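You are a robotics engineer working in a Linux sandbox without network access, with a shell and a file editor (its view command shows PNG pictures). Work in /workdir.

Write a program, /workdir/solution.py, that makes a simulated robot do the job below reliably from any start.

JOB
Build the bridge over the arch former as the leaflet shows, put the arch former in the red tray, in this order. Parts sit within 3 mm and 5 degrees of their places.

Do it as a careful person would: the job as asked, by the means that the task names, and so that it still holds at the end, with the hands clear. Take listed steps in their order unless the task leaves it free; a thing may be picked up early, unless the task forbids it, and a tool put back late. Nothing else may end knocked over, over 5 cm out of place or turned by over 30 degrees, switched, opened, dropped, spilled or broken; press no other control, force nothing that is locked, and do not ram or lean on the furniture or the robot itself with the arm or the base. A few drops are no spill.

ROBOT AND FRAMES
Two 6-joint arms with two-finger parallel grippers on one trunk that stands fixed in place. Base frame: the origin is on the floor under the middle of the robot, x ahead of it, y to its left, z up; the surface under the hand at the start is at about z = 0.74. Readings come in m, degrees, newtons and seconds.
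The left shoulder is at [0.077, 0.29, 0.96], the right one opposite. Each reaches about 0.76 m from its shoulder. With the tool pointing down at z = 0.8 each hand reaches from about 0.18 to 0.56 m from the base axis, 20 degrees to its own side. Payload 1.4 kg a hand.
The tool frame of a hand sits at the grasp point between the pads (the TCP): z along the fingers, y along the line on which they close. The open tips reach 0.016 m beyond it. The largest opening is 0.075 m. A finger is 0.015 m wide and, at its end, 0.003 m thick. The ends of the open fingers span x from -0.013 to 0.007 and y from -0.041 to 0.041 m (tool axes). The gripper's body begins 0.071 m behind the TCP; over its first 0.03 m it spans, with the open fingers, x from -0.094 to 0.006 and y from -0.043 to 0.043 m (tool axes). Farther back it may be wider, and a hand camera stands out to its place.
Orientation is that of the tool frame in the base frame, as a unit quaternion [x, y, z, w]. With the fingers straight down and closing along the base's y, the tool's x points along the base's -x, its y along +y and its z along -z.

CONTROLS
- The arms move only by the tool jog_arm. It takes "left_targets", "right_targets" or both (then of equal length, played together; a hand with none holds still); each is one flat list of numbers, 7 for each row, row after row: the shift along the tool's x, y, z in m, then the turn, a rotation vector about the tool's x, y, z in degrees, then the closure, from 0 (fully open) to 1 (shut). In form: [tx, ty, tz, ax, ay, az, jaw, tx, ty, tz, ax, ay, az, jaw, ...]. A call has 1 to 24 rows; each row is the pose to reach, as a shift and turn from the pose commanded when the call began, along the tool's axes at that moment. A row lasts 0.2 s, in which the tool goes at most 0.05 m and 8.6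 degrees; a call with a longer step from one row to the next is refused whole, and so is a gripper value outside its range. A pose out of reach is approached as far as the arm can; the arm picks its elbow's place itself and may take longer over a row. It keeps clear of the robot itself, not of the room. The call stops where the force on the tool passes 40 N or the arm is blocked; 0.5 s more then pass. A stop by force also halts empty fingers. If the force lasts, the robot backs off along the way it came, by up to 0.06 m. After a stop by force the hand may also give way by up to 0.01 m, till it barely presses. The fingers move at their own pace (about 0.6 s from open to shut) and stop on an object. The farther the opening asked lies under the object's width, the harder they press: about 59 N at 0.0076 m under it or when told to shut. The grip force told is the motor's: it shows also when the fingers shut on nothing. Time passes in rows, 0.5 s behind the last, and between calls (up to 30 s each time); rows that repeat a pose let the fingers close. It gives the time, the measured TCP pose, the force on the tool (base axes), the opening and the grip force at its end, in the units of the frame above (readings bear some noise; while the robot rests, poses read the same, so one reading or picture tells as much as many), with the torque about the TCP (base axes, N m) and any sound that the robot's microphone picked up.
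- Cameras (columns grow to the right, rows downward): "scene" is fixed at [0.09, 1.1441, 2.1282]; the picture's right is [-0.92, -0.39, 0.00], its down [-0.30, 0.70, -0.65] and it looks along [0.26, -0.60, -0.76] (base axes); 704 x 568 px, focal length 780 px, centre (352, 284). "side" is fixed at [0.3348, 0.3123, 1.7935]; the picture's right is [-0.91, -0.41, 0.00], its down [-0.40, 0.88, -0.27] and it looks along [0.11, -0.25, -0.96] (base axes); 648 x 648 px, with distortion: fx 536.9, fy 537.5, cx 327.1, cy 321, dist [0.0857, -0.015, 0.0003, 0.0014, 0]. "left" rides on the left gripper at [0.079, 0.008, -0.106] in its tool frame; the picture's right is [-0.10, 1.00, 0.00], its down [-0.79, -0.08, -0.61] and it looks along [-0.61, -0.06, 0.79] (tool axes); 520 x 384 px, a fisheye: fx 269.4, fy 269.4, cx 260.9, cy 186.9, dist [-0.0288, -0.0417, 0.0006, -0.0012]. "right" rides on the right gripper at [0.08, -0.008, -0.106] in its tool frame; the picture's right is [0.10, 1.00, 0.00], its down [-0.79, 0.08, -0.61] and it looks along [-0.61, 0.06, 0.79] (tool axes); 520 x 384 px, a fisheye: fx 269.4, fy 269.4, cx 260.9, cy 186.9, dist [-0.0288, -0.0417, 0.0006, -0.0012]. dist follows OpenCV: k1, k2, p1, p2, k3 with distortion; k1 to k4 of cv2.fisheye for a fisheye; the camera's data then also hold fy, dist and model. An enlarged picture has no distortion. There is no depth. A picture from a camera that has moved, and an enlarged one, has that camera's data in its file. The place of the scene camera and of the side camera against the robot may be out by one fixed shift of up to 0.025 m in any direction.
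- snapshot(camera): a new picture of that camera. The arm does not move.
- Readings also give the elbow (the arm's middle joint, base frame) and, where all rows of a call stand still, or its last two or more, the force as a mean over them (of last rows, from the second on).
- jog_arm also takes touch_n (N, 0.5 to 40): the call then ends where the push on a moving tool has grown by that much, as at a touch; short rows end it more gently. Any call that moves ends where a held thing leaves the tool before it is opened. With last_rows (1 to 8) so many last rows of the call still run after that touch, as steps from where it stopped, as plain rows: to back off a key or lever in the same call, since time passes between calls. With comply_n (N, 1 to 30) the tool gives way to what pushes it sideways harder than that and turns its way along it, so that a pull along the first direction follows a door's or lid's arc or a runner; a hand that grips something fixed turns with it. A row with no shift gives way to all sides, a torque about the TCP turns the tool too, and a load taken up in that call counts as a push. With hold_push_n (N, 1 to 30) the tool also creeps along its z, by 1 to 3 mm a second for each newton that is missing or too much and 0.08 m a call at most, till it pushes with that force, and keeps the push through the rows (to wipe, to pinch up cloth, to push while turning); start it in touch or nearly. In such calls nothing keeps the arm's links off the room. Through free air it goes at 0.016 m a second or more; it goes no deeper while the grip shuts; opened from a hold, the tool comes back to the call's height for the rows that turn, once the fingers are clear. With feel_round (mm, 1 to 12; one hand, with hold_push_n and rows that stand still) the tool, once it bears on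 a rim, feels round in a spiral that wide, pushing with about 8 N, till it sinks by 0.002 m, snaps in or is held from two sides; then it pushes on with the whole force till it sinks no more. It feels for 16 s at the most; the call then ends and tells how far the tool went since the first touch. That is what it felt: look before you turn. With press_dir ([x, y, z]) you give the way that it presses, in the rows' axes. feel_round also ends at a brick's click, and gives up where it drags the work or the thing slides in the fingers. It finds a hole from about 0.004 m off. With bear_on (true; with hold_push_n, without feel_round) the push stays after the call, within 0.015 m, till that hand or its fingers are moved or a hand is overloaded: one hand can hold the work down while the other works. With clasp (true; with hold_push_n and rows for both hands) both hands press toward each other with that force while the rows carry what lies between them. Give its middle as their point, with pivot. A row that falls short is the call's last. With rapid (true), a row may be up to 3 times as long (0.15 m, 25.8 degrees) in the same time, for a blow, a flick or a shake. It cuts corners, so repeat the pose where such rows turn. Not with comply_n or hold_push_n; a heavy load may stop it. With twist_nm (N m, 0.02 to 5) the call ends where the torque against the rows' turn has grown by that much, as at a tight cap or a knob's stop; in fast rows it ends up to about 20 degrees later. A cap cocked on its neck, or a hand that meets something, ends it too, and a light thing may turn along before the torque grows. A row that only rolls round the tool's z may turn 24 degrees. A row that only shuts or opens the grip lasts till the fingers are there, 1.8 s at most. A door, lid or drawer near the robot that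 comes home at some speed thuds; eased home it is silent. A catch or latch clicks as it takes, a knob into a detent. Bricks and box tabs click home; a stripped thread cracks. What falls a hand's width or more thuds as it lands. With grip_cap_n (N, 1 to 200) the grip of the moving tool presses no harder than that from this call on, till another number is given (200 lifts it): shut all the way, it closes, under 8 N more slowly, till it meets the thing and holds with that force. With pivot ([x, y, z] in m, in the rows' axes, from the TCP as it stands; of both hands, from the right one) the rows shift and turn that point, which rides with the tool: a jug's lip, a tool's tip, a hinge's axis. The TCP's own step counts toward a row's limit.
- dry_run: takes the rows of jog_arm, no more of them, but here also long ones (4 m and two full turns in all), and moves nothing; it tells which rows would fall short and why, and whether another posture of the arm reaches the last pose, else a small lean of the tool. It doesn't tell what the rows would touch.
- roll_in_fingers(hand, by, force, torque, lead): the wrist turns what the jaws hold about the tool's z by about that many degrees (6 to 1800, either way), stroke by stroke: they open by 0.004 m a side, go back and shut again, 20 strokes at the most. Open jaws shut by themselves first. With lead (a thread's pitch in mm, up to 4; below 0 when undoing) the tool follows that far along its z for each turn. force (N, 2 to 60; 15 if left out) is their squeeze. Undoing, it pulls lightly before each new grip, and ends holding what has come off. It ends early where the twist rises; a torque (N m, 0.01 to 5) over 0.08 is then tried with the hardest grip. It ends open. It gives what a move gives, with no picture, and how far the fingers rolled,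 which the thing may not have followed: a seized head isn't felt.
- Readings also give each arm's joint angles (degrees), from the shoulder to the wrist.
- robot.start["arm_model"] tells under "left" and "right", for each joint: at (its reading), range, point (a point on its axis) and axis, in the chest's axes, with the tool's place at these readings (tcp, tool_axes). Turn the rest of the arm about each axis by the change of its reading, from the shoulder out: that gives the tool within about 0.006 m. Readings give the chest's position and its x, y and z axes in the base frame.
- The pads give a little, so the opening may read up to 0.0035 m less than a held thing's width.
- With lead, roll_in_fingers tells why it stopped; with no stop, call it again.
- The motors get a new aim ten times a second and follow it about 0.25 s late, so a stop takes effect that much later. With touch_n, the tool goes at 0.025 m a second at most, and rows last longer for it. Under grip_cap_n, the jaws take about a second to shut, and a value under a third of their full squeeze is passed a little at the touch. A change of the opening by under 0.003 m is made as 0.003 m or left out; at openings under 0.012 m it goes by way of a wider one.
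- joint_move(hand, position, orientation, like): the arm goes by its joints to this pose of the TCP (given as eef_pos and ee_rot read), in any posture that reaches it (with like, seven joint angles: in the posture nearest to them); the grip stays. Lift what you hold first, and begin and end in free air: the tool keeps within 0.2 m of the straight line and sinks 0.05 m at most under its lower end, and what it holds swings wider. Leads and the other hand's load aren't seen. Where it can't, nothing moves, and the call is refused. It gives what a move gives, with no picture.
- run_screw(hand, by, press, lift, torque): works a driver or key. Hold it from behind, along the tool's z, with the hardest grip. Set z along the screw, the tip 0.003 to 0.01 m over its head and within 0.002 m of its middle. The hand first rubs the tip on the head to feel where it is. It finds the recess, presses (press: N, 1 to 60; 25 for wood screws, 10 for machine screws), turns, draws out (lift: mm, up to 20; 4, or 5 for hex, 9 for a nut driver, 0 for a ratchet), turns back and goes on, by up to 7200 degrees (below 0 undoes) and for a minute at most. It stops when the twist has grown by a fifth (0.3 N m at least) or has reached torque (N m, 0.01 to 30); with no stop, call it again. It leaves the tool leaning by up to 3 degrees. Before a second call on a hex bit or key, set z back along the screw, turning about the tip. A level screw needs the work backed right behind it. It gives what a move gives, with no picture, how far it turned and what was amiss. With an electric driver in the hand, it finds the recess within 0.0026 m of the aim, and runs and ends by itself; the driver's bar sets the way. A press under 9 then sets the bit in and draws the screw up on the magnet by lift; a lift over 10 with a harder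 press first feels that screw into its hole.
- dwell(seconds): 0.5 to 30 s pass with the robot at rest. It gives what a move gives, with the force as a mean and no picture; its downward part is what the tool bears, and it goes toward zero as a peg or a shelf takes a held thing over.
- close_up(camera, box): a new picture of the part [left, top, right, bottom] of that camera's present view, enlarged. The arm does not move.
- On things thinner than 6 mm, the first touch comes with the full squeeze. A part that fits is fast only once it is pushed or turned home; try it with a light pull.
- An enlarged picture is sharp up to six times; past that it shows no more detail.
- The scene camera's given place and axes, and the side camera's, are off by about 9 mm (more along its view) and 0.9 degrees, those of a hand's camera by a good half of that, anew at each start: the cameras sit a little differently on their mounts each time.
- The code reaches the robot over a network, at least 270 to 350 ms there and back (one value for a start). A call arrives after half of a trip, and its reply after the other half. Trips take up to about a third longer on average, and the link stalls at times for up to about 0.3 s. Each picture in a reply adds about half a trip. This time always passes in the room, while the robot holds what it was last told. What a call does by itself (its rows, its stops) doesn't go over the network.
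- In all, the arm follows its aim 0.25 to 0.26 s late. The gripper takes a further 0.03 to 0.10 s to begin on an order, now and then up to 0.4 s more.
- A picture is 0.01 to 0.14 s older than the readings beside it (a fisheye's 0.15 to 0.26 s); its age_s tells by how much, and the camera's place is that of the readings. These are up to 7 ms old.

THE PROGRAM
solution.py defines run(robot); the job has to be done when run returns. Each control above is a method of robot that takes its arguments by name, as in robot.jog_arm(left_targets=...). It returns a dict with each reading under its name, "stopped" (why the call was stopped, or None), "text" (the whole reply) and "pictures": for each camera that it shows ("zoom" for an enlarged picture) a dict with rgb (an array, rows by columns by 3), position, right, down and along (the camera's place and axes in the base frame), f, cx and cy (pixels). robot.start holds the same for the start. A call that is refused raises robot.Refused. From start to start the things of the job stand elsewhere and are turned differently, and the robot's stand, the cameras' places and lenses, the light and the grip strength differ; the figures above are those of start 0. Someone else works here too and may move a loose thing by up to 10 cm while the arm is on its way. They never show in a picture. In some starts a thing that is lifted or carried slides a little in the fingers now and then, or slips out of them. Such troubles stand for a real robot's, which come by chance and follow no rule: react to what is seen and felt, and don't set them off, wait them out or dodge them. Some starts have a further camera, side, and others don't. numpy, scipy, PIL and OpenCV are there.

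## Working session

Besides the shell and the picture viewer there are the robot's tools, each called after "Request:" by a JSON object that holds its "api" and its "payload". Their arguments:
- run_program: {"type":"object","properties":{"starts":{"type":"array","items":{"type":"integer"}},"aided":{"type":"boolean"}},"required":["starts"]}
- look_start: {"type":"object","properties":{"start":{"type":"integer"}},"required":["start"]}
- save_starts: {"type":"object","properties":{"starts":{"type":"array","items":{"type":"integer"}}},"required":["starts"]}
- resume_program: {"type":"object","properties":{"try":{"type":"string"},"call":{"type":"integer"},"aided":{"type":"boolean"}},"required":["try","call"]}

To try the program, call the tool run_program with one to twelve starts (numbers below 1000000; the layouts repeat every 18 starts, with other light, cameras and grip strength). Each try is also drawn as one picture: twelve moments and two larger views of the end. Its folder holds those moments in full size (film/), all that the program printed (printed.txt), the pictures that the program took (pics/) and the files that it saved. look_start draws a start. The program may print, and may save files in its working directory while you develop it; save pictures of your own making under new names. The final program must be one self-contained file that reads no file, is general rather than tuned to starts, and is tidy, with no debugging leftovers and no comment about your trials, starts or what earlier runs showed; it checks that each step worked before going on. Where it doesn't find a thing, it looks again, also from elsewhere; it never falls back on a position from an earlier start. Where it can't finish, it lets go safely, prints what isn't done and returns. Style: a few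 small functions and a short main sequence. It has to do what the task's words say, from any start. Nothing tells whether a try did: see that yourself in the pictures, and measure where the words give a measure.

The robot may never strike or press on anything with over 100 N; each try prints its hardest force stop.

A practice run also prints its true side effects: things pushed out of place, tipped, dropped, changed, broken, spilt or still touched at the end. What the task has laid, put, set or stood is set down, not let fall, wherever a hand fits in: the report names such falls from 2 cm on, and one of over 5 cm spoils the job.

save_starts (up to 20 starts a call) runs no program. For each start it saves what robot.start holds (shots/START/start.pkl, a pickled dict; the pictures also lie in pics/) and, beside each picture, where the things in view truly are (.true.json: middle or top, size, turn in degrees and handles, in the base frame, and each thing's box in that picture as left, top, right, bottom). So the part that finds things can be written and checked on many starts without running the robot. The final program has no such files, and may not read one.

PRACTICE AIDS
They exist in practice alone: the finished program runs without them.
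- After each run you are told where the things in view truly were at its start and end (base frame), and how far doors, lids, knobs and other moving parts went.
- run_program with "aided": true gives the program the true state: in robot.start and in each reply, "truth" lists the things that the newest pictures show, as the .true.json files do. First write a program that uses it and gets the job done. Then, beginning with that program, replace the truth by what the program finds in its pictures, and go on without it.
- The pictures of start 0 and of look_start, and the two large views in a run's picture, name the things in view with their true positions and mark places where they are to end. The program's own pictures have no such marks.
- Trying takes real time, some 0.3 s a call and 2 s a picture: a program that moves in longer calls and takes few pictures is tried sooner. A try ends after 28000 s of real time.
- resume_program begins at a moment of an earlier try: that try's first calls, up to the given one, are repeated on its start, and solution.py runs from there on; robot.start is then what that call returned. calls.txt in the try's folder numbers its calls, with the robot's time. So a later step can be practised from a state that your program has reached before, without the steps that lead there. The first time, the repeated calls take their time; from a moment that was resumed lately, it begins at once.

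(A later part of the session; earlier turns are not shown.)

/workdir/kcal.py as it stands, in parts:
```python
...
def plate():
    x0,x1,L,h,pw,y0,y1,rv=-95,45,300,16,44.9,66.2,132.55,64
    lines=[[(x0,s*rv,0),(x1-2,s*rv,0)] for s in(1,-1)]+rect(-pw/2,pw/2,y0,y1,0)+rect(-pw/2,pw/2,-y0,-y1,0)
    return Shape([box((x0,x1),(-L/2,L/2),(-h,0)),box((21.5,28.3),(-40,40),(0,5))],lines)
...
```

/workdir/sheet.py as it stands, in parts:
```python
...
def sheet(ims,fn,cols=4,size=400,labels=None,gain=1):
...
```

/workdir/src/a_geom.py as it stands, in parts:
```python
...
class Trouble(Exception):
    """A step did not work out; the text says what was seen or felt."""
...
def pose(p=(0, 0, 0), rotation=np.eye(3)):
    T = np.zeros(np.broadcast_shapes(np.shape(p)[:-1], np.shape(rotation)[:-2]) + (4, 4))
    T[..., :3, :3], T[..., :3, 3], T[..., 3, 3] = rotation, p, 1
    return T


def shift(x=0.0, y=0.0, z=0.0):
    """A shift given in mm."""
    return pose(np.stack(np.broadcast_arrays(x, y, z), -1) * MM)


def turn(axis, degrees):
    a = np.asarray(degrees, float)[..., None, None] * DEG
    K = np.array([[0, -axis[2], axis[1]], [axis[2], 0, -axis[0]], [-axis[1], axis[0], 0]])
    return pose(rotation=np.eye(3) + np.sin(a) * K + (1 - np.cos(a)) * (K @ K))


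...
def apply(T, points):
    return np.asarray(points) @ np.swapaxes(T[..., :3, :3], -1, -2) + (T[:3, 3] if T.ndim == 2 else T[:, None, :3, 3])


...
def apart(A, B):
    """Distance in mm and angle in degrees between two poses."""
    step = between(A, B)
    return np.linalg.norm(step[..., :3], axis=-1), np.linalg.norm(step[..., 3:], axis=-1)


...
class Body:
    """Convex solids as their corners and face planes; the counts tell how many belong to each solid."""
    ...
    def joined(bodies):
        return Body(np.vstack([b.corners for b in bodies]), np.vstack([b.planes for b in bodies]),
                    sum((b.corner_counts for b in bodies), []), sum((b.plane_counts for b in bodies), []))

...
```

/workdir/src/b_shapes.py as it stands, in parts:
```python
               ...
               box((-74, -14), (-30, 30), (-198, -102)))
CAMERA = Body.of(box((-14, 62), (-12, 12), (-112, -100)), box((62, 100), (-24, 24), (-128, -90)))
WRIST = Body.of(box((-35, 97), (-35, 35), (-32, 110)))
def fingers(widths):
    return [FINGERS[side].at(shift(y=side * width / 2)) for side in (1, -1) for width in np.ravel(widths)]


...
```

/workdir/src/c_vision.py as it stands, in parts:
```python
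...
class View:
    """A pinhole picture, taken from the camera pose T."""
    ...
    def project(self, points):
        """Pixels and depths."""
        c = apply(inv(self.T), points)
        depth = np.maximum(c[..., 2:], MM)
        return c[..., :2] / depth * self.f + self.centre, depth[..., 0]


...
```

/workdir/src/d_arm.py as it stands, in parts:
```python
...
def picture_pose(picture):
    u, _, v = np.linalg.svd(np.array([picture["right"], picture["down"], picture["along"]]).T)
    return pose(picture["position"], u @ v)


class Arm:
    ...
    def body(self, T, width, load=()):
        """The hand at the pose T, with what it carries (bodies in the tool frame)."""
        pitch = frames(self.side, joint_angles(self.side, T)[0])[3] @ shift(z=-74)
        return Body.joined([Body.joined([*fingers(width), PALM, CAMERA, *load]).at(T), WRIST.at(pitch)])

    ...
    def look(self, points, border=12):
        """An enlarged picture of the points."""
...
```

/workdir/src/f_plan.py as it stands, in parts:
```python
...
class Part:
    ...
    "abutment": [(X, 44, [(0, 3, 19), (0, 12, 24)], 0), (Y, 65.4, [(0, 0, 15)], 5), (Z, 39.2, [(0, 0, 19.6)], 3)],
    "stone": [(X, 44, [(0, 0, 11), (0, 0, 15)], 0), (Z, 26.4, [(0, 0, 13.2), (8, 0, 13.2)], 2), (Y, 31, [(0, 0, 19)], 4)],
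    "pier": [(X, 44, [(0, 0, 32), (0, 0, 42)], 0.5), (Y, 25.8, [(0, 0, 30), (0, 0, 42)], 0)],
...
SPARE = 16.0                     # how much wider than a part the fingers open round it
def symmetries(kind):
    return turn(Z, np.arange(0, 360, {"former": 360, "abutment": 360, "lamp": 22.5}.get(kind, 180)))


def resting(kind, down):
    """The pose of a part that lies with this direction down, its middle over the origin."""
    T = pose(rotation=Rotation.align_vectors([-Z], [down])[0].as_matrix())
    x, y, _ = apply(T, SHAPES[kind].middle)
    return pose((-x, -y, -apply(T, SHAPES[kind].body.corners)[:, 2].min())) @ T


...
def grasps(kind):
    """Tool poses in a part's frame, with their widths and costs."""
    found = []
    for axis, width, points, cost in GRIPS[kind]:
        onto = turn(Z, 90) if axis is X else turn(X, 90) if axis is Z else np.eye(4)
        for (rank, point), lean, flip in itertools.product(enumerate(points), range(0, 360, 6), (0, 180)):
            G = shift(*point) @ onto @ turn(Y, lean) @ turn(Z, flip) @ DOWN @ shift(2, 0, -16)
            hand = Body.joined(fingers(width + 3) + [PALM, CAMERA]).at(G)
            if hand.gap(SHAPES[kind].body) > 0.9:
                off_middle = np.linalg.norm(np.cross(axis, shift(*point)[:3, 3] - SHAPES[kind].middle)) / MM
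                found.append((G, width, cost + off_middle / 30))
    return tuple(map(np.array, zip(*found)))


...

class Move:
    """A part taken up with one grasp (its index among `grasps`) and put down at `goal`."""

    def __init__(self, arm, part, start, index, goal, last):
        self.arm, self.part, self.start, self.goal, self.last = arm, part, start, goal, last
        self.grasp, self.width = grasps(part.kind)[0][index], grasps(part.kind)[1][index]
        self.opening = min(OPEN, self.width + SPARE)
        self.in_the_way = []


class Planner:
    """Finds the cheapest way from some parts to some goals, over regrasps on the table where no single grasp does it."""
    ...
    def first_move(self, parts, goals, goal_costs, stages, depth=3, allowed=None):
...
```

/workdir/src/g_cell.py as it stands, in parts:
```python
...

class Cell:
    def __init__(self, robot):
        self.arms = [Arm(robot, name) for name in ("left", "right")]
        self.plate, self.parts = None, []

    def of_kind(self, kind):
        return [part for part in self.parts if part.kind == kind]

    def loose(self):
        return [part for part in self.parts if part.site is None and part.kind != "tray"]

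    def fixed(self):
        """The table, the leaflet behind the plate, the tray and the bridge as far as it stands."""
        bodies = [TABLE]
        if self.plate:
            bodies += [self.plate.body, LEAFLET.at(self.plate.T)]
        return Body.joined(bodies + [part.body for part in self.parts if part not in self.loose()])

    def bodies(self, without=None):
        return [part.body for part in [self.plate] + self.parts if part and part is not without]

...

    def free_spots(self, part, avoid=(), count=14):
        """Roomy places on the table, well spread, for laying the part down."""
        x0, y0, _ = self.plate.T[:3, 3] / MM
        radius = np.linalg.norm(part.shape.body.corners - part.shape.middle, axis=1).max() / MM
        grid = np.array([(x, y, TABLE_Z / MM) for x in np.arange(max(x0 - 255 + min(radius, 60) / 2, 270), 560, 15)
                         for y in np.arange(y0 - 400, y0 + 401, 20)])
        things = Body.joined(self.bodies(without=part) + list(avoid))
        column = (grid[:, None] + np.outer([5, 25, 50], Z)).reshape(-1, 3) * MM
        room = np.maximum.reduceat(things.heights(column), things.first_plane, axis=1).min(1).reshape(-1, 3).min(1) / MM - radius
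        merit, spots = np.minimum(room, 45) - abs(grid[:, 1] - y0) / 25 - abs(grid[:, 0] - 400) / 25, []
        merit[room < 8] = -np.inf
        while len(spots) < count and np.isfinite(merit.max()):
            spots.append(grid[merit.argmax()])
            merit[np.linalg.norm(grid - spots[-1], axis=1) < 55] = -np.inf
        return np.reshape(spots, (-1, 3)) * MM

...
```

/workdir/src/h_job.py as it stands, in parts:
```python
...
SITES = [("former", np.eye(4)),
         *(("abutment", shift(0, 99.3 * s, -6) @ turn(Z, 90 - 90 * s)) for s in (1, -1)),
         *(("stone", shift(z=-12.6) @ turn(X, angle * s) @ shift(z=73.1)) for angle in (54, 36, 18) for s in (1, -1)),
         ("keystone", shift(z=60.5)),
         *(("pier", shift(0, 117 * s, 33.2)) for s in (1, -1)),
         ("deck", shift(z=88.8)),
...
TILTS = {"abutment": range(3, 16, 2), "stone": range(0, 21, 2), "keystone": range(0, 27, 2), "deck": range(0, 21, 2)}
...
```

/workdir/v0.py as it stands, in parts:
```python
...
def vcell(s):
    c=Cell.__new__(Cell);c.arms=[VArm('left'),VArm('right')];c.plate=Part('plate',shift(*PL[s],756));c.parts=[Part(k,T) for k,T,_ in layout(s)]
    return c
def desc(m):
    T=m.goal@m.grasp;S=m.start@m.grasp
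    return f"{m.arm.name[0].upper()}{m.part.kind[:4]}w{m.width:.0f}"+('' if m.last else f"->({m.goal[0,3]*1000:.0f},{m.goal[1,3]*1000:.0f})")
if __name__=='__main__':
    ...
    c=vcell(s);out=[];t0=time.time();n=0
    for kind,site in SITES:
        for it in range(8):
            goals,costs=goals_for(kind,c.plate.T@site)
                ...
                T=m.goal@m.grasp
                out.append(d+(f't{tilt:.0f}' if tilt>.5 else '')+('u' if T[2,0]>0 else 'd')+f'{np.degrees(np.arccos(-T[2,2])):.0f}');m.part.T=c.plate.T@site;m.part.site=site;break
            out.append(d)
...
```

```bash
cd /workdir; python3 - <<'EOF'
p='/workdir/src/g_cell.py';s=open(p).read()
s=s[:s.index("    def free_spots")]+'''    def stages(self, part, avoid=(), rests=1, count=10):
        """Roomy poses for laying the part down on the table: some well-spread ones for each way that it may lie."""
        x0, y0, _ = self.plate.T[:3, 3] / MM
        x, y = np.meshgrid(np.arange(max(x0 - 285, 220), 620, CELL), np.arange(y0 - 460, y0 + 460, CELL))
        taken = footprint(Body.joined(self.bodies(without=part) + list(avoid)), (x[0, 0], y[0, 0]), x.shape)
        room = cv2.distanceTransform(1 - taken, cv2.DIST_L2, 3) * CELL
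        stages = []
        for down, yaw in itertools.product(RESTS[part.kind][:rests], range(0, 360, 15)):
            T = turn(Z, yaw) @ resting(part.kind, down)
            least = cv2.erode(room, footprint(part.shape.body.at(T), (-38 * CELL, -38 * CELL), (77, 77)), borderValue=0)
            merit = np.where(least > 14, np.minimum(least, 50) - abs(y - y0) / 25 - abs(x - 400) / 25, -np.inf)
            for _ in range(count):
                if np.isfinite(merit.max()):
                    best = np.unravel_index(merit.argmax(), merit.shape)
                    stages.append(shift(x[best], y[best], TABLE_Z / MM) @ T)
                    merit[np.hypot(x - x[best], y - y[best]) < 70] = -np.inf
        return np.reshape(stages, (-1, 4, 4))
'''
s=s.replace("class Cell:",'''CELL = 4.0                       # mm, the grain of maps of the table


def footprint(body, origin, size):
    """A map, with rows along y, of where the body's lower solids stand."""
    cells = np.zeros(size, np.uint8)
    for solid in np.split(body.corners, body.first_corner[1:]):
        if solid[:, 2].min() < TABLE_Z + 70 * MM:
            cv2.fillConvexPoly(cells, cv2.convexHull(((solid[:, :2] / MM - origin) / CELL).round().astype(np.int32)), 1)
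    return cells


class Cell:''')
open(p,'w').write(s)
p='/workdir/src/h_job.py';s=open(p).read()
s=s[:s.index("TILTS =")]+'''TILTS = {"abutment": range(3, 18, 2), "stone": range(0, 23, 2), "keystone": range(0, 23, 2), "deck": range(0, 23, 2)}


def goals_for(kind, T):
    """Poses for letting go of a part whose place is T, and their costs.

    Far from the robot the hand cannot close along x, so a part goes in near edge first; a stone at the crown can also be
    held by its upper edges and slide the last few mm.
    """
    tilts = np.array(TILTS.get(kind, [0]))
    edge = pose(T[:3, 3] - 22 * MM * X)
    goals, costs = edge @ turn(Y, -tilts) @ inv(edge) @ T, tilts * (2.0 if kind == "abutment" else 1.0)
    if "stone" in kind and T[2, 2] > 0.9:
        drops = np.array([8, 10, 12])
        goals, costs = np.concatenate([goals, T @ shift(z=drops)]), np.r_[costs, drops]
    return (goals[:, None] @ symmetries(kind)).reshape(-1, 4, 4), np.repeat(costs, len(symmetries(kind)))


def plan(cell, parts, goals, costs, patience=2):
    """The next move on the way to the goals; it takes another part aside where that one is in the way."""
    planner = Planner(cell.arms, cell.fixed(), cell.loose())
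    for rests in (1, 4):
        move = planner.first_move(parts, goals, costs, cell.stages(parts[0], rests=rests))
        if move:
            break
    else:
        raise Trouble(f"no grasp takes the {parts[0].kind} there")
    if not move.in_the_way:
        return move
    if not patience:
        raise Trouble(f"the {move.in_the_way[0].kind} is in the way")
    return plan_aside(cell, move.in_the_way[0], move.hands + [move.part.shape.body.at(move.goal)], patience - 1)


def plan_aside(cell, part, avoid=(), patience=2):
    stages = cell.stages(part, [*avoid, part.body])
    if not len(stages):
        raise Trouble(f"there is no room to lay the {part.kind} aside")
    move = plan(cell, [part], stages, apart(stages, part.T)[0] / 100, patience)
    move.last = False
    return move


def walled_in(cell, part):
    """Whether the bridge will bar the way to the part by the time that it is needed."""
    needed = max(i for i, (kind, _) in enumerate(SITES) if kind == part.kind)
    bridge = [SHAPES[kind].body.at(cell.plate.T @ site) for kind, site in SITES[:needed]]
    stages = cell.stages(part)
    return not Planner(cell.arms, Body.joined([cell.fixed()] + bridge), []).first_move([part], stages, np.zeros(len(stages)), stages[:0])
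'''
open(p,'w').write(s)
p='/workdir/v0.py';s=open(p).read()
s=s.replace("    for kind,site in SITES:\n",'''    for p in c.loose():
        for it in range(4):
            if p.kind=='former' or not walled_in(c,p):break
            try:m=plan_aside(c,p)
            except Trouble as e:out.append(f'!!{e}');break
            m.part.T=m.goal;out.append('W'+desc(m));n+=1
    for kind,site in SITES:
''')
s=s.replace("+('u' if","+(f'^{apart(m.goal,c.plate.T@site)[0]:.0f}' if tilt<.5 and apart(m.goal,c.plate.T@site)[0]>1 else '')+('u' if")
open(p,'w').write(s)
EOF
export OMP_NUM_THREADS=1 OPENBLAS_NUM_THREADS=1; (timeout 550 python3 v0.py 0 1 2 3 4 5 6 7 8 > /tmp/a.txt 2>&1 &  timeout 550 python3 v0.py 9 10 11 12 13 14 15 16 17 > /tmp/b.txt 2>&1; wait); cat /tmp/a.txt /tmp/b.txt
```

```text
0 (585, 50) 18 7s Lformw22d24 Rabutw44->(352,-198) Labutw44t3u30 Rabutw44t5u13 Lstonw44->(444,102) Rstonw44t2u30 Lstonw44u36 Lstonw44->(360,-186) Rstonw44t2u36 Lstonw44t2u24 Lstonw44t6u25 Lstonw44t2d42 Lkeysw44t10d26 Rpierw26->(328,-178) Lpierw26d18 Rpierw26d30 Ldeckw50u36 Llampw14d36
1 (535, 50) 15 5s Lformw40d24 Rabutw44->(290,-150) Labutw44t3d7 Rabutw44t3d3 Rstonw44u30 Lstonw44u36 Rstonw44d42 Lstonw44d12 Lstonw44u12 Lstonw44d0 Lkeysw44d24 Lpierw26d18 Rpierw26d18 Ldeckw50u12 Rlampw14u42
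2 (535, -200) 18 6s WRformw40->(390,140) WRstonw44->(538,8) Rformw40d24 Rabutw44t3u7 Rabutw44t3d3 Rstonw44d18 Lstonw44d54 Rstonw44u18 Rstonw44d6 Lstonw44->(274,-244) Rstonw44d6 Lstonw31->(398,4) Rstonw44d6 Rkeysw44d24 Rpierw26d18 Rpierw26d6 Rdeckw50d0 Rlampw14d12
3 (535, 50) 16 5s WLpierw26->(302,-126) Rformw40d54 Labutw44t3d48 Rabutw44t3d12 Rstonw44u24 Lstonw44u36 Lstonw44->(274,-34) Rstonw44d36 Lstonw44d18 Lstonw44d30 Lstonw44d24 Lkeysw44d24 Lpierw26d6 Rpierw26d18 Ldeckw50u12 Rlampw14u42
4 (535, 50) 17 5s Lformw40->(534,298) Lformw40u24 Labutw44t3d12 Rabutw44t3d12 Lstonw44->(298,-122) Rstonw44d30 Lstonw44d18 Lstonw44->(378,-126) Rstonw44d36 Lstonw44d12 Lstonw44d30 Lstonw44d24 Lkeysw44d24 Lpierw26d36 Rpierw26d18 Ldeckw50u12 Rlampw14u42
5 (635, 0) 18 11s Rformw40->(418,296) Lformw22d36 Rabutw44->(486,92) Labutw44t11u26 Rabutw44t13u14 Rstonw44t12u38 Lstonw44t10d61 Lstonw44->(478,48) Rstonw44t12d55 Lstonw44t16u29 Lstonw44->(402,208) Rstonw44t14d50 Lstonw31->(398,276) Lstonw44t14d50 !!keystone:no grasp takes the keystone there Lpierw26d36 Rpierw26d36 Rdeckw50t16u34 Llampw14d48
6 (635, 50) 18 6s WRpierw26->(398,-90) Lformw40->(550,362) Lformw22d30 Labutw44t11d32 Rabutw44t15d33 Lstonw44->(374,50) Rstonw44t12d55 Lstonw44t12u38 Lstonw44->(374,50) Rstonw44t12d61 Lstonw44t14u28 Lstonw44t18u30 Lstonw44t14d44 Lkeysw44t20d31 Lpierw26d30 Rpierw26d36 Ldeckw50t16u34 Rlampw14d54
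7 (635, 0) 14 10s !!former:no grasp takes the former there Rabutw44->(402,-216) Labutw44t9d49 Rabutw44t11u32 Rstonw44t12u38 Lstonw44t8d66 Lstonw44->(482,16) Rstonw44t16u29 Lstonw44t16u29 Lstonw44t22u32 Lstonw44t14d50 !!keystone:no grasp takes the keystone there Lpierw26d36 Rpierw26d36 Ldeckw50t18u35 Llampw14d48
8 (585, -50) 15 7s !!no grasp takes the keystone there Rformw40d48 Labutw44t3d36 Rabutw44t3u7 Rstonw44t2u18 Lstonw44u42 Lstonw44->(328,154) Rstonw44t2u24 Lstonw44d54 Lstonw44->(332,154) Rstonw44t4u18 Lstonw44t8d43 !!keystone:no grasp takes the keystone there Rpierw26d48 Rpierw26d18 Rdeckw50t4u24 Rlampw14d36
9 (485, 0) 15 6s Lformw40d12 Labutw44t3d42 Rabutw44t3d3 Rstonw44u36 Lstonw44u36 Lstonw44->(244,-168) Rstonw44d6 Lstonw44d6 Lstonw44d24 Lstonw44d18 Lkeysw44d18 Rpierw26d36 Rpierw26d0 Rdeckw50d12 Rlampw14d18
10 (535, 0) 15 5s Lformw40u36 Labutw44t3d54 Rabutw44t3d3 Rstonw44u12 Lstonw44u36 Lstonw44->(274,72) Rstonw44u18 Lstonw44u18 Lstonw44t4d30 Lstonw44d30 Lkeysw44t4d24 Lpierw44d30 Rpierw44d30 Ldeckw50u12 Rlampw14u24
11 (585, -50) 17 5s Rformw22d42 Rabutw44->(340,150) Labutw44t3u24 Rabutw44t3u7 Rstonw44u30 Lstonw44u42 Lstonw44->(328,154) Rstonw44t2u24 Lstonw44d54 Lstonw44->(400,162) Rstonw44t2d42 Lstonw44^8d60 Rkeysw44t12d12 Lpierw26d30 Rpierw26d18 Rdeckw50t2u30 Rlampw14d36
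12 (535, -50) 16 5s Rformw40d24 Rabutw44t3d30 Rabutw44t3d3 Rstonw44u36 Lstonw44d30 Rstonw44d18 Lstonw44d36 Lstonw44->(386,-50) Rstonw44d24 Lstonw44d36 Lkeysw44->(402,162) Rkeysw44d24 Lpierw26d18 Rpierw26d6 Rdeckw50u12 Rlampw14u24
13 (585, -50) 17 9s !!no grasp takes the stone there Lformw40u42 Rabutw44->(432,-50) Labutw44t3u24 Rabutw44t3d3 Rstonw44u30 Lstonw44u42 Lstonw44->(328,142) Rstonw44t2u24 Lstonw44d54 Lstonw31->(328,142) Rstonw44t4u18 !!stone:no grasp takes the stone there Lkeysw44->(400,126) Rkeysw44t10d26 Rpierw26d48 Rpierw26d18 Rdeckw50t2u30 Rlampw14d36
14 (585, -50) 18 6s Rformw40d48 Rabutw44->(332,86) Labutw44t3u24 Rabutw44t3u7 Rstonw44u24 Lstonw44u42 Lstonw44->(416,106) Rstonw44t2u18 Lstonw44d54 Lstonw44->(412,114) Rstonw44t2d42 Lstonw31->(416,110) Rstonw44t10u16 Rkeysw44t10d26 Rpierw26d48 Rpierw26d18 Rdeckw50t2u30 Rlampw14d36
15 (585, 50) 17 5s Lformw40->(428,258) Lformw40u36 Labutw44t3d24 Rabutw44t3u24 Lstonw44->(432,70) Rstonw44u42 Lstonw44u36 Lstonw44->(432,90) Rstonw44d54 Lstonw44t2u24 Lstonw44t10d31 Lstonw44^8u36 Lkeysw44t10d26 Lpierw26d42 Rpierw26d30 Ldeckw50t6u19 Rlampw14d42
16 (535, 100) 15 7s !!no grasp takes the stone there Rformw40d48 Labutw44t3u12 Rabutw44t3u24 Lstonw44->(382,-128) Rstonw44d36 Lstonw44u36 Lstonw44t4d13 Lstonw44u18 Lstonw31->(266,-28) Lstonw44u12 !!stone:no grasp takes the stone there Lkeysw44d18 Lpierw26d12 Rpierw26d24 Ldeckw50u6 Rlampw14d42
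17 (535, 0) 15 5s Rformw40d30 Rabutw44->(390,88) Labutw44t3d3 Rabutw44t3d3 Rstonw44u24 Lstonw44d18 Rstonw44u18 Lstonw44u18 Lstonw44t4d30 Lstonw44d36 Lkeysw44t4d24 Lpierw26d24 Rpierw26d12 Ldeckw50u12 Rlampw14u36
```

```bash
cd /workdir; python3 - <<'EOF'
p='/workdir/src/f_plan.py';s=open(p).read()
s=s.replace("(Y, 31, [(0, 0, 19)], 4)]","(Y, 31, [(0, 0, 18), (0, 0, 22.5)], 4)]")
s=s[:s.index("class Move:")]+'''def twisted(part, degrees):
    """The pose that the part takes when fingers that close askew by this much square it up."""
    middle = pose(part.middle)
    return middle @ turn(Z, degrees) @ inv(middle) @ part.T


class Move:
    """A part taken up with one grasp (its index among `grasps`) and put down at `goal`."""

    def __init__(self, arm, part, twist, symmetry, index):
        self.arm, self.part, self.twist, self.symmetry = arm, part, twist, symmetry
        self.grasp, self.width = grasps(part.kind)[0][index], grasps(part.kind)[1][index]
        self.opening = OPEN if twist else min(OPEN, self.width + SPARE)
        self.goal, self.last, self.in_the_way, self.hands = None, False, [], []

    @property
    def tool(self):
        return twisted(self.part, self.twist) @ self.symmetry @ self.grasp


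class Planner:
    """Finds the cheapest way from some parts to some goals, over regrasps on the table where no single grasp does it."""

    HAND_CORNERS = np.vstack([b.corners for b in fingers(50) + [PALM, CAMERA]])
    REGRASP, CLEARING = 10.0, 25.0

    def __init__(self, arms, fixed, loose):
        self.arms, self.loose = arms, loose
        bodies = [fixed] + [part.body for part in loose]
        self.obstacles = Body.joined(bodies)
        self.first_solid = np.cumsum([0] + [len(b.corner_counts) for b in bodies[:-1]])

    def reach_costs(self, kind, poses):
        """For each pose of the part, the cost of each arm's grasps as far as reach and the table's top decide it."""
        G, _, base = grasps(kind)
        up = np.einsum("ni,gij->ngj", poses[:, 2], G)
        lowest = functools.reduce(np.minimum, (up[..., :3] @ corner for corner in self.HAND_CORNERS)) + up[..., 3]
        n, g = np.nonzero((lowest > TABLE_Z + MM) & (up[..., 2] < 0.1) & (abs(up[..., 1]) < 0.4))
        T = poses[n] @ G[g]
        costs = np.full((len(poses), len(self.arms), len(G)), np.inf)
        for a, arm in enumerate(self.arms):
            room = np.minimum(arm.room(T), arm.room(shift(z=20) @ T) + 1)
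            awkward = 0.3 * np.clip(9 - room, 0, None) + 2 * (1 + T[:, 2, 2]) + 3 * np.clip(-T[:, 2, 0], 0, None) ** 2
            costs[n, a, g] = np.where(room > 2, base[g] + awkward, np.inf)
        return costs.reshape(len(poses), -1)

    def crowding(self, hand, part):
        """The cost of the hand being where it is, and the loose parts that would have to go first."""
        gaps = np.minimum.reduceat(hand.gaps(self.obstacles), self.first_solid)
        others = [(gap, other) for gap, other in zip(gaps[1:], self.loose) if other is not part]
        in_the_way = [other for gap, other in others if gap < 3]
        tightest = min([gaps[0] + 3] + [gap for gap, _ in others if gap >= 3])
        return np.inf if gaps[0] < 1 else 0.6 * max(0, 9 - tightest) + self.CLEARING * len(in_the_way), in_the_way

    def first_move(self, parts, goals, goal_costs, stages, twists=(0,)):
        kind = parts[0].kind
        G, widths, _ = grasps(kind)
        starts = list(itertools.product(parts, twists, symmetries(kind)))
        poses = np.concatenate([[twisted(part, twist) @ S for part, twist, S in starts], goals, stages])
        costs = self.reach_costs(kind, poses)
        at_start, at_goal, at_stage = np.split(costs, np.cumsum([len(starts), len(goals)]))
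        at_start += np.array([[abs(twist)] for _, twist, _ in starts])
        at_goal += goal_costs[:, None]
        checked = {}
        while way := self.cheapest(at_start, at_goal, at_stage):
            (start, k), (goal, _) = way[:2]
            move = Move(self.arms[k // len(G)], *starts[start], k % len(G))
            if all(key in checked for key in way):
                move.goal, move.last = poses[goal], len(way) == 2
                move.hands = [checked[key][0] for key in way]
                move.in_the_way = [other for key in way for other in checked[key][1]]
                return move
            for node, k in set(way) - set(checked):
                arm, g = self.arms[k // len(G)], k % len(G)
                opening = move.opening if node == start else min(OPEN, widths[g] + SPARE)
                hand = arm.body(poses[node] @ G[g], [widths[g], opening])
                extra, in_the_way = self.crowding(hand, move.part)
                if node == start and move.twist and arm.body(move.tool, OPEN).gap(move.part.body) < 2:
                    extra = np.inf
                costs[node, k] += extra
                checked[node, k] = hand, in_the_way

    def cheapest(self, at_start, at_goal, at_stage):
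        """The (pose, grasp) pairs at which the part is taken up and put down on the cheapest way."""
        holding, lying = [at_goal.min(0)], []
        for _ in range(3 if len(at_stage) else 0):
            if (at_start + holding[-1]).min() < self.REGRASP * len(holding):
                break
            lying.append(self.REGRASP + (at_stage + holding[-1]).min(1))
            holding.append((at_stage + lying[-1][:, None]).min(0))
        totals = np.array([at_start + h for h in holding])
        if not np.isfinite(totals.min()):
            return None
        regrasps, start, k = np.unravel_index(totals.argmin(), totals.shape)
        way = [(start, k)]
        for level in reversed(range(regrasps)):
            stage = (at_stage[:, k] + lying[level]).argmin()
            node = len(at_start) + len(at_goal) + stage
            way.append((node, k))
            k = (at_stage[stage] + holding[level]).argmin()
            way.append((node, k))
        return way + [(len(at_start) + at_goal[:, k].argmin(), k)]
'''
open(p,'w').write(s)
p='/workdir/src/h_job.py';s=open(p).read()
s=s.replace('''    for rests in (1, 4):
        move = planner.first_move(parts, goals, costs, cell.stages(parts[0], rests=rests))''','''    for rests, twists in ((1, [0]), (1, range(-30, 31, 6)), (4, range(-42, 43, 6))):
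        move = planner.first_move(parts, goals, costs, cell.stages(parts[0], rests=rests), twists)''')
s=s.replace('tilts * (2.0 if kind == "abutment" else 1.0)','tilts * (tilts / 6 if kind == "abutment" else 1.0)')
s=s.replace("drops = np.array([8, 10, 12])","drops = np.arange(8, 15, 2)")
open(p,'w').write(s)
p='/workdir/v0.py';s=open(p).read()
s=s.replace("T=m.goal@m.grasp;S=m.start@m.grasp\n","pass\n").replace('''w{m.width:.0f}"+''','''w{m.width:.0f}"+(f'~{m.twist}' if m.twist else '')+''')
open(p,'w').write(s)
EOF
export OMP_NUM_THREADS=1 OPENBLAS_NUM_THREADS=1; (timeout 550 python3 v0.py 0 5 6 7 8 > /tmp/a.txt 2>&1 &  timeout 550 python3 v0.py 11 13 14 15 16 > /tmp/b.txt 2>&1; wait); cat /tmp/a.txt /tmp/b.txt
```

```text
0 (585, 50) 18 6s Lformw22d24 Rabutw44->(352,-198) Labutw44t3u30 Rabutw44t5u13 Lstonw44->(444,102) Rstonw44t2u30 Lstonw44u36 Lstonw44->(360,-186) Rstonw44t2u36 Lstonw44t2u24 Lstonw44t6u25 Lstonw44t2d42 Lkeysw44t10d26 Rpierw26->(328,-178) Lpierw26d18 Rpierw26d30 Ldeckw50u36 Llampw14d36
5 (635, 0) 19 13s Rformw40->(418,296) Lformw22d36 Rabutw44->(486,92) Labutw44t11u26 Rabutw44->(374,-424) Rabutw44t9d49 Rstonw44t12u38 Lstonw44t10d61 Lstonw44->(478,48) Rstonw44t12d55 Lstonw44t16u29 Lstonw44->(402,208) Rstonw44t14d50 Lstonw31->(398,276) Lstonw44t14d50 !!keystone:no grasp takes the keystone there Lpierw26d36 Rpierw26d36 Rdeckw50t16u34 Llampw14d48
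6 (635, 50) 19 5s WRpierw26->(398,-90) Lformw40->(550,362) Lformw22d30 Labutw44t11d32 Rabutw44->(378,-270) Rabutw44t11u37 Lstonw44->(374,50) Rstonw44t12d55 Lstonw44t12u38 Lstonw44->(374,50) Rstonw44t12d61 Lstonw44t14u28 Lstonw44t18u30 Lstonw44t14d44 Lkeysw44t20d31 Lpierw26d30 Rpierw26d36 Ldeckw50t16u34 Rlampw14d54
7 (635, 0) 16 10s Rformw40~-18->(454,-120) Rformw22d36 Rabutw44->(402,-216) Labutw44t9d49 Rabutw44t11u32 Rstonw44t12u38 Lstonw44t8d66 Lstonw44->(482,16) Rstonw44t16u29 Lstonw44t16u29 Lstonw44t22u32 Lstonw44t14d50 !!keystone:no grasp takes the keystone there Lpierw26d36 Rpierw26d36 Ldeckw50t18u35 Llampw14d48
8 (585, -50) 18 7s WLkeysw44~-42->(508,150) Rformw40d48 Labutw44t3d36 Rabutw44t3u7 Rstonw44t2u18 Lstonw44u42 Lstonw44->(328,154) Rstonw44t2u24 Lstonw44d54 Lstonw44->(332,154) Rstonw44t4u18 Lstonw44t8d43 Lkeysw44->(400,154) Rkeysw44t10d26 Rpierw26d48 Rpierw26d18 Rdeckw50t4u24 Rlampw14d36
11 (585, -50) 17 6s Rformw22d42 Rabutw44->(340,150) Labutw44t3u24 Rabutw44t3u7 Rstonw44u30 Lstonw44u42 Lstonw44->(328,154) Rstonw44t2u24 Lstonw44d54 Lstonw44->(400,162) Rstonw44t2d42 Lstonw44^8d60 Rkeysw44t12d12 Lpierw26d30 Rpierw26d18 Rdeckw50t2u30 Rlampw14d36
13 (585, -50) 19 7s WLstonw44~12->(544,162) Lformw40u42 Rabutw44->(432,-50) Labutw44t3u24 Rabutw44t3d3 Rstonw44u30 Lstonw44u42 Lstonw44->(328,142) Rstonw44t2u24 Lstonw44d54 Lstonw44->(432,-50) Rstonw44t4u18 Lstonw31^10d35 Lkeysw44->(400,126) Rkeysw44t10d26 Rpierw26d48 Rpierw26d18 Rdeckw50t2u30 Rlampw14d36
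14 (585, -50) 17 5s Rformw40d48 Rabutw44->(332,86) Labutw44t3u24 Rabutw44t3u7 Rstonw44u24 Lstonw44u42 Lstonw44->(416,106) Rstonw44t2u18 Lstonw44d54 Lstonw44->(412,114) Rstonw44t2d42 Lstonw31^10d35 Rkeysw44t10d26 Rpierw26d48 Rpierw26d18 Rdeckw50t2u30 Rlampw14d36
15 (585, 50) 17 5s Lformw40->(428,258) Lformw40u36 Labutw44t3d24 Rabutw44t3u24 Lstonw44->(432,70) Rstonw44u42 Lstonw44u36 Lstonw44->(432,90) Rstonw44d54 Lstonw44t2u24 Lstonw44t10d31 Lstonw44^8u36 Lkeysw44t10d26 Lpierw26d42 Rpierw26d30 Ldeckw50t6u19 Rlampw14d42
16 (535, 100) 17 5s WLstonw44~18->(378,188) Rformw40d48 Labutw44t3u12 Rabutw44t3u24 Lstonw44->(382,-128) Rstonw44d36 Lstonw44u36 Lstonw44t4d13 Lstonw44d18 Lstonw44d18 Lstonw31->(270,-20) Lstonw44d12 Lkeysw44d18 Lpierw26d12 Rpierw26d24 Ldeckw50u6 Rlampw14d42
```

```bash
cd /workdir; cat > v1.py <<'EOF'
from v0 import *
c=vcell(5);c.parts=[]
for k,s in SITES[:9]:
    p=Part(k,c.plate.T@s);p.site=s;c.parts.append(p)
goals,costs=goals_for('keystone',c.plate.T@SITES[9][1])
pl=Planner(c.arms,c.fixed(),[])
C=pl.reach_costs('keystone',goals);G,W,_=grasps('keystone')
for n in range(len(goals)):
    ks=np.flatnonzero(np.isfinite(C[n]))
    r=[(round(c.arms[k//len(G)].body(goals[n]@G[k%len(G)],[W[k%len(G)],W[k%len(G)]+16]).gap(c.fixed()),1),W[k%len(G)],k//len(G)) for k in ks]
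    if n%2==0:print(costs[n],len(ks),[tuple(map(float,x)) for x in sorted(r)[::-1][:4]])
print(np.unique(W,return_counts=True))
EOF
python3 v1.py
cat > solution.py <<'EOF'
import sys;sys.path.insert(0,'/workdir')
from exp import *
def run(robot):
    robot=Spy(robot)
    arms={h:Arm(robot,h) for h in('left','right')}
    L,R=arms['left'],arms['right']
    out=[]
    goto(R,shift(330,-120,960)@turn(X,50)@turn(Z,90)@DOWN)
    for yaw,y in((0,150),(-90,200),(-45,180)):
        goto(L,shift(350,y,900)@turn(Z,yaw)@DOWN)
        v=R.look(apply(L.tool,np.vstack([CAMERA.corners,fingers(75)[0].corners])),5)
        out.append((v,L.tool))
        sc=robot.start['pictures']['scene'];sv=View(sc,picture_pose(sc));px=sv.project(apply(L.tool,[[.03,0,-.07]]))[0][0]
        p=robot.close_up(camera='scene',box=np.r_[px-70,px+70].round().astype(int).tolist())['pictures']['zoom']
        out.append((View(p,picture_pose(p)),L.tool))
    pickle.dump([(v.image.astype('u1'),v.f,v.centre,v.T,T) for v,T in out],open('data.pkl','wb'))
    sheet([np.clip(v.image*1.8,0,255).astype('u1') for v,_ in out],'sheet0.png',3,520)
EOF
```

```text
0.0 2 [(-19.9, 44.0, 1.0), (-19.9, 44.0, 0.0)]
2.0 6 [(-14.3, 44.0, 1.0), (-14.3, 44.0, 0.0), (-15.0, 44.0, 1.0), (-15.0, 44.0, 0.0)]
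4.0 6 [(-14.3, 44.0, 1.0), (-14.3, 44.0, 0.0), (-15.0, 44.0, 1.0), (-15.0, 44.0, 0.0)]
6.0 10 [(-6.5, 44.0, 1.0), (-6.5, 44.0, 0.0), (-7.8, 44.0, 1.0), (-7.8, 44.0, 0.0)]
8.0 12 [(-6.6, 44.0, 1.0), (-6.6, 44.0, 0.0), (-7.8, 44.0, 1.0), (-7.8, 44.0, 0.0)]
10.0 16 [(-3.5, 44.0, 1.0), (-3.5, 44.0, 1.0), (-3.5, 44.0, 0.0), (-3.5, 44.0, 0.0)]
12.0 20 [(-4.1, 44.0, 1.0), (-4.1, 44.0, 1.0), (-4.1, 44.0, 1.0), (-4.1, 44.0, 0.0)]
14.0 44 [(-3.9, 31.0, 1.0), (-3.9, 31.0, 0.0), (-4.7, 44.0, 1.0), (-4.7, 44.0, 1.0)]
16.0 56 [(-3.9, 31.0, 1.0), (-3.9, 31.0, 0.0), (-5.1, 44.0, 1.0), (-5.1, 44.0, 0.0)]
18.0 68 [(-3.0, 44.0, 1.0), (-3.0, 44.0, 0.0), (-3.5, 31.0, 1.0), (-3.5, 31.0, 0.0)]
20.0 80 [(-0.9, 44.0, 1.0), (-0.9, 44.0, 0.0), (-2.4, 44.0, 1.0), (-2.4, 44.0, 0.0)]
22.0 90 [(1.0, 44.0, 1.0), (1.0, 44.0, 0.0), (-0.6, 44.0, 1.0), (-0.6, 44.0, 0.0)]
8.0 4 [(-19.9, 44.0, 1.0), (-19.9, 44.0, 1.0), (-19.9, 44.0, 0.0), (-19.9, 44.0, 0.0)]
10.0 4 [(-19.8, 44.0, 1.0), (-19.8, 44.0, 0.0), (-19.9, 44.0, 1.0), (-19.9, 44.0, 0.0)]
12.0 6 [(-19.6, 44.0, 1.0), (-19.6, 44.0, 0.0), (-19.9, 44.0, 1.0), (-19.9, 44.0, 0.0)]
14.0 6 [(-19.4, 44.0, 1.0), (-19.4, 44.0, 0.0), (-19.8, 44.0, 1.0), (-19.8, 44.0, 0.0)]
(array([26.4, 31. , 44. ]), array([240, 140, 240]))
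```

Request:
{"api": "run_program", "payload": {"starts": [0]}}

```text
start 0: the program ran to its end; ended at 18 s after 14 calls; force stops 0; side effects: none; picture: runs/009_start0/film.png
truly, at the start (base frame, m): abutment block middle [0.388, -0.18, 0.764], turned 25.0 degrees; abutment block middle [0.43, -0.383, 0.764], turned -35.0 degrees; arch stone middle [0.386, 0.244, 0.753], turned -57.0 degrees; arch stone middle [0.429, 0.312, 0.753], turned -131.0 degrees; arch stone middle [0.332, 0.369, 0.753], turned -120.0 degrees; arch stone middle [0.371, 0.506, 0.753], turned -178.0 degrees; arch stone middle [0.618, 0.242, 0.753], turned 16.0 degrees; arch stone middle [0.525, 0.444, 0.753], turned 131.0 degrees; keystone middle [0.531, 0.32, 0.753], turned -64.0 degrees; bridge pier middle [0.597, -0.127, 0.772], turned 142.0 degrees; bridge pier middle [0.437, -0.256, 0.772], turned -99.0 degrees; road deck middle [0.377, 0.026, 0.749], turned 96.0 degrees; model lamp post middle [0.518, -0.144, 0.77], turned -129.0 degrees; arch former middle [0.525, 0.012, 0.786], turned 170.0 degrees; red tray top [0.59, -0.285, 0.744], turned -90.0 degrees; red tray middle [0.59, -0.285, 0.752], turned -90.0 degrees
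truly, at the end (base frame, m): abutment block middle [0.388, -0.18, 0.764], turned 25.0 degrees; abutment block middle [0.43, -0.383, 0.764], turned -35.0 degrees; arch stone middle [0.386, 0.244, 0.753], turned -57.0 degrees; arch stone middle [0.429, 0.312, 0.753], turned -131.0 degrees; arch stone middle [0.332, 0.369, 0.753], turned -120.0 degrees; arch stone middle [0.371, 0.506, 0.753], turned -178.0 degrees; arch stone middle [0.618, 0.242, 0.753], turned 16.0 degrees; arch stone middle [0.525, 0.444, 0.753], turned 131.0 degrees; keystone middle [0.531, 0.32, 0.753], turned -64.0 degrees; bridge pier middle [0.597, -0.127, 0.772], turned 142.0 degrees; bridge pier middle [0.437, -0.256, 0.772], turned -99.0 degrees; road deck middle [0.377, 0.026, 0.749], turned 96.0 degrees; model lamp post middle [0.518, -0.144, 0.77], turned -129.0 degrees; arch former middle [0.525, 0.012, 0.786], turned 170.0 degrees; red tray top [0.59, -0.285, 0.744], turned -90.0 degrees; red tray middle [0.59, -0.285, 0.752], turned -90.0 degrees
```

View /workdir/runs/009_start0/sheet0.png

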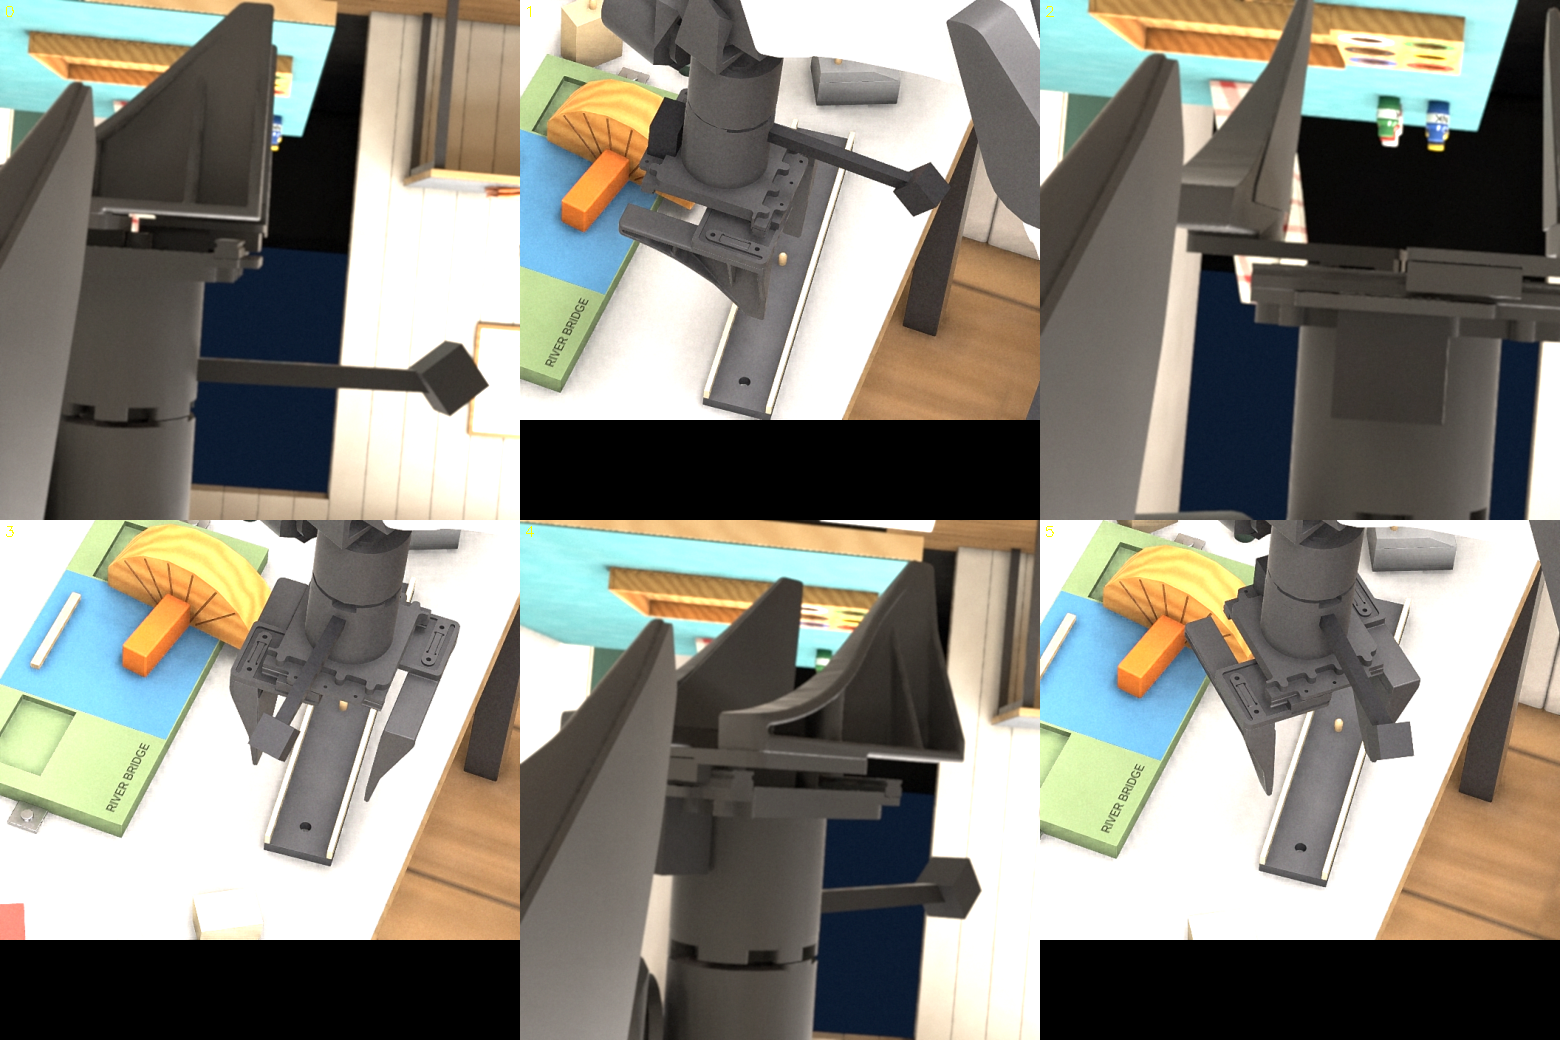

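```bash
cd /workdir; python3 - <<'EOF'
p='/workdir/src/b_shapes.py';s=open(p).read()
s=s.replace("CAMERA = Body.of(box((-14, 62), (-12, 12), (-112, -100)), box((62, 100), (-24, 24), (-128, -90)))",
"CAMERA = Body.of(box((-14, 80), (-14, 14), (-124, -106)),\n                 apply(turn(Y, -37.6), box((-15, 15), (-24, 24), (-15, 15))) + [86.5, 0, -115.5])")
open(p,'w').write(s)
p='/workdir/src/f_plan.py';s=open(p).read()
s=s.replace("fingers(width + 3)","fingers(width + 6)")
open(p,'w').write(s)
EOF
export OMP_NUM_THREADS=1 OPENBLAS_NUM_THREADS=1; (timeout 550 python3 v0.py 0 5 6 7 8 > /tmp/a.txt 2>&1 &  timeout 550 python3 v0.py 11 13 14 15 16 > /tmp/b.txt 2>&1; wait); cat /tmp/a.txt /tmp/b.txt
```

```text
0 (585, 50) 18 7s Lformw22d24 Rabutw44->(352,-198) Labutw44t3u30 Rabutw44t5u13 Lstonw44->(360,-186) Rstonw44d54 Lstonw44u36 Lstonw44->(360,-186) Rstonw44d54 Lstonw44t2u24 Lstonw44t10u16 Lstonw44t2d42 Lkeysw44t10d26 Rpierw26->(328,-178) Lpierw26d18 Rpierw26d30 Ldeckw50u36 Llampw14d36
5 (635, 0) 18 6s Rformw40->(418,296) Lformw22d36 Rabutw44->(374,-228) Labutw44t9d49 Rabutw44->(374,-424) Rabutw44t9d49 Rstonw44t12u38 Lstonw44t12u38 Lstonw44->(478,48) Rstonw44t12d55 Lstonw44t16u29 Lstonw44t22d41 Lstonw31^10d40 Lkeysw31^12d48 Lpierw26d36 Rpierw26d36 Rdeckw50t16u34 Llampw14d48
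6 (635, 50) 18 6s WRpierw26->(398,-90) Lformw40->(550,362) Lformw22d30 Labutw44t9d49 Rabutw44t9d55 Lstonw44->(374,50) Rstonw44t12d55 Lstonw44t12u38 Lstonw44->(374,50) Rstonw44t12d61 Lstonw44t14u28 Lstonw44t18u30 Lstonw44t14d44 Lkeysw44t20d31 Lpierw26d30 Rpierw26d36 Ldeckw50t16u34 Rlampw14d54
7 (635, 0) 17 6s Rformw40~-18->(454,-120) Rformw22d36 Rabutw44->(390,-220) Labutw44t9d49 Rabutw44t11u32 Rstonw44t12u38 Lstonw44t8d66 Lstonw44->(482,16) Rstonw44t16u29 Lstonw44t16u29 Lstonw44t22u32 Lstonw44t14d50 Lkeysw31^12d48 Lpierw26d36 Rpierw26d36 Ldeckw50t18u35 Llampw14d48
8 (585, -50) 18 8s WLstonw44->(560,270) WLkeysw31->(580,178) Rformw40d48 Labutw44t3d36 Rabutw44t3u7 Rstonw44t2u18 Lstonw44u42 Lstonw44->(328,154) Rstonw44t2u24 Lstonw44d54 Lstonw44->(332,154) Rstonw44t4u18 Lstonw44t8d43 Lkeysw44t22d32 Rpierw26d48 Rpierw26d18 Rdeckw50t4u24 Rlampw14d36
11 (585, -50) 17 6s Lformw40d54 Rabutw44->(340,150) Labutw44t3u24 Rabutw44t3u7 Rstonw44u30 Lstonw44u42 Lstonw44->(328,154) Rstonw44t2u24 Lstonw44d54 Lstonw44->(400,162) Rstonw44t2d42 Lstonw44^8d60 Rkeysw44t12d12 Lpierw26d30 Rpierw26d18 Rdeckw50t2u30 Rlampw14d36
13 (585, -50) 19 8s WLstonw44~12->(544,162) Lformw40u42 Rabutw44->(432,-50) Labutw44t3u24 Rabutw44t3d3 Rstonw44u30 Lstonw44u42 Lstonw44->(328,142) Rstonw44t2u24 Lstonw44d54 Lstonw44->(432,-50) Rstonw44t4u18 Lstonw31^10d35 Lkeysw44->(400,126) Rkeysw44t10d26 Rpierw26d48 Rpierw26d18 Rdeckw50t2u30 Rlampw14d36
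14 (585, -50) 17 6s Rformw40d48 Rabutw44->(332,86) Labutw44t3u24 Rabutw44t3u7 Rstonw44u24 Lstonw44u42 Lstonw44->(416,106) Rstonw44t2u18 Lstonw44d54 Lstonw44->(412,114) Rstonw44t2d42 Lstonw31^10d35 Rkeysw44t10d26 Rpierw26d48 Rpierw26d18 Rdeckw50t2u30 Rlampw14d36
15 (585, 50) 17 6s Lformw40->(428,258) Lformw40u36 Labutw44t3d24 Rabutw44t3u24 Lstonw44->(432,70) Rstonw44u42 Lstonw44u36 Lstonw44->(432,90) Rstonw44d54 Lstonw44t2u24 Lstonw44t8d37 Lstonw44^8u36 Lkeysw44t10d26 Lpierw26d42 Rpierw26d30 Ldeckw50t6u19 Rlampw14d42
16 (535, 100) 17 6s WLstonw31->(470,424) WLstonw44->(386,124) Rformw40d48 Labutw44t3u12 Rabutw44t3u24 Lstonw44->(382,-128) Rstonw44d36 Lstonw44u36 Rstonw44d48 Lstonw44u18 Lstonw44d0 Lstonw44d0 Lkeysw44d18 Lpierw26d12 Rpierw26d24 Ldeckw50u6 Rlampw14d42
```

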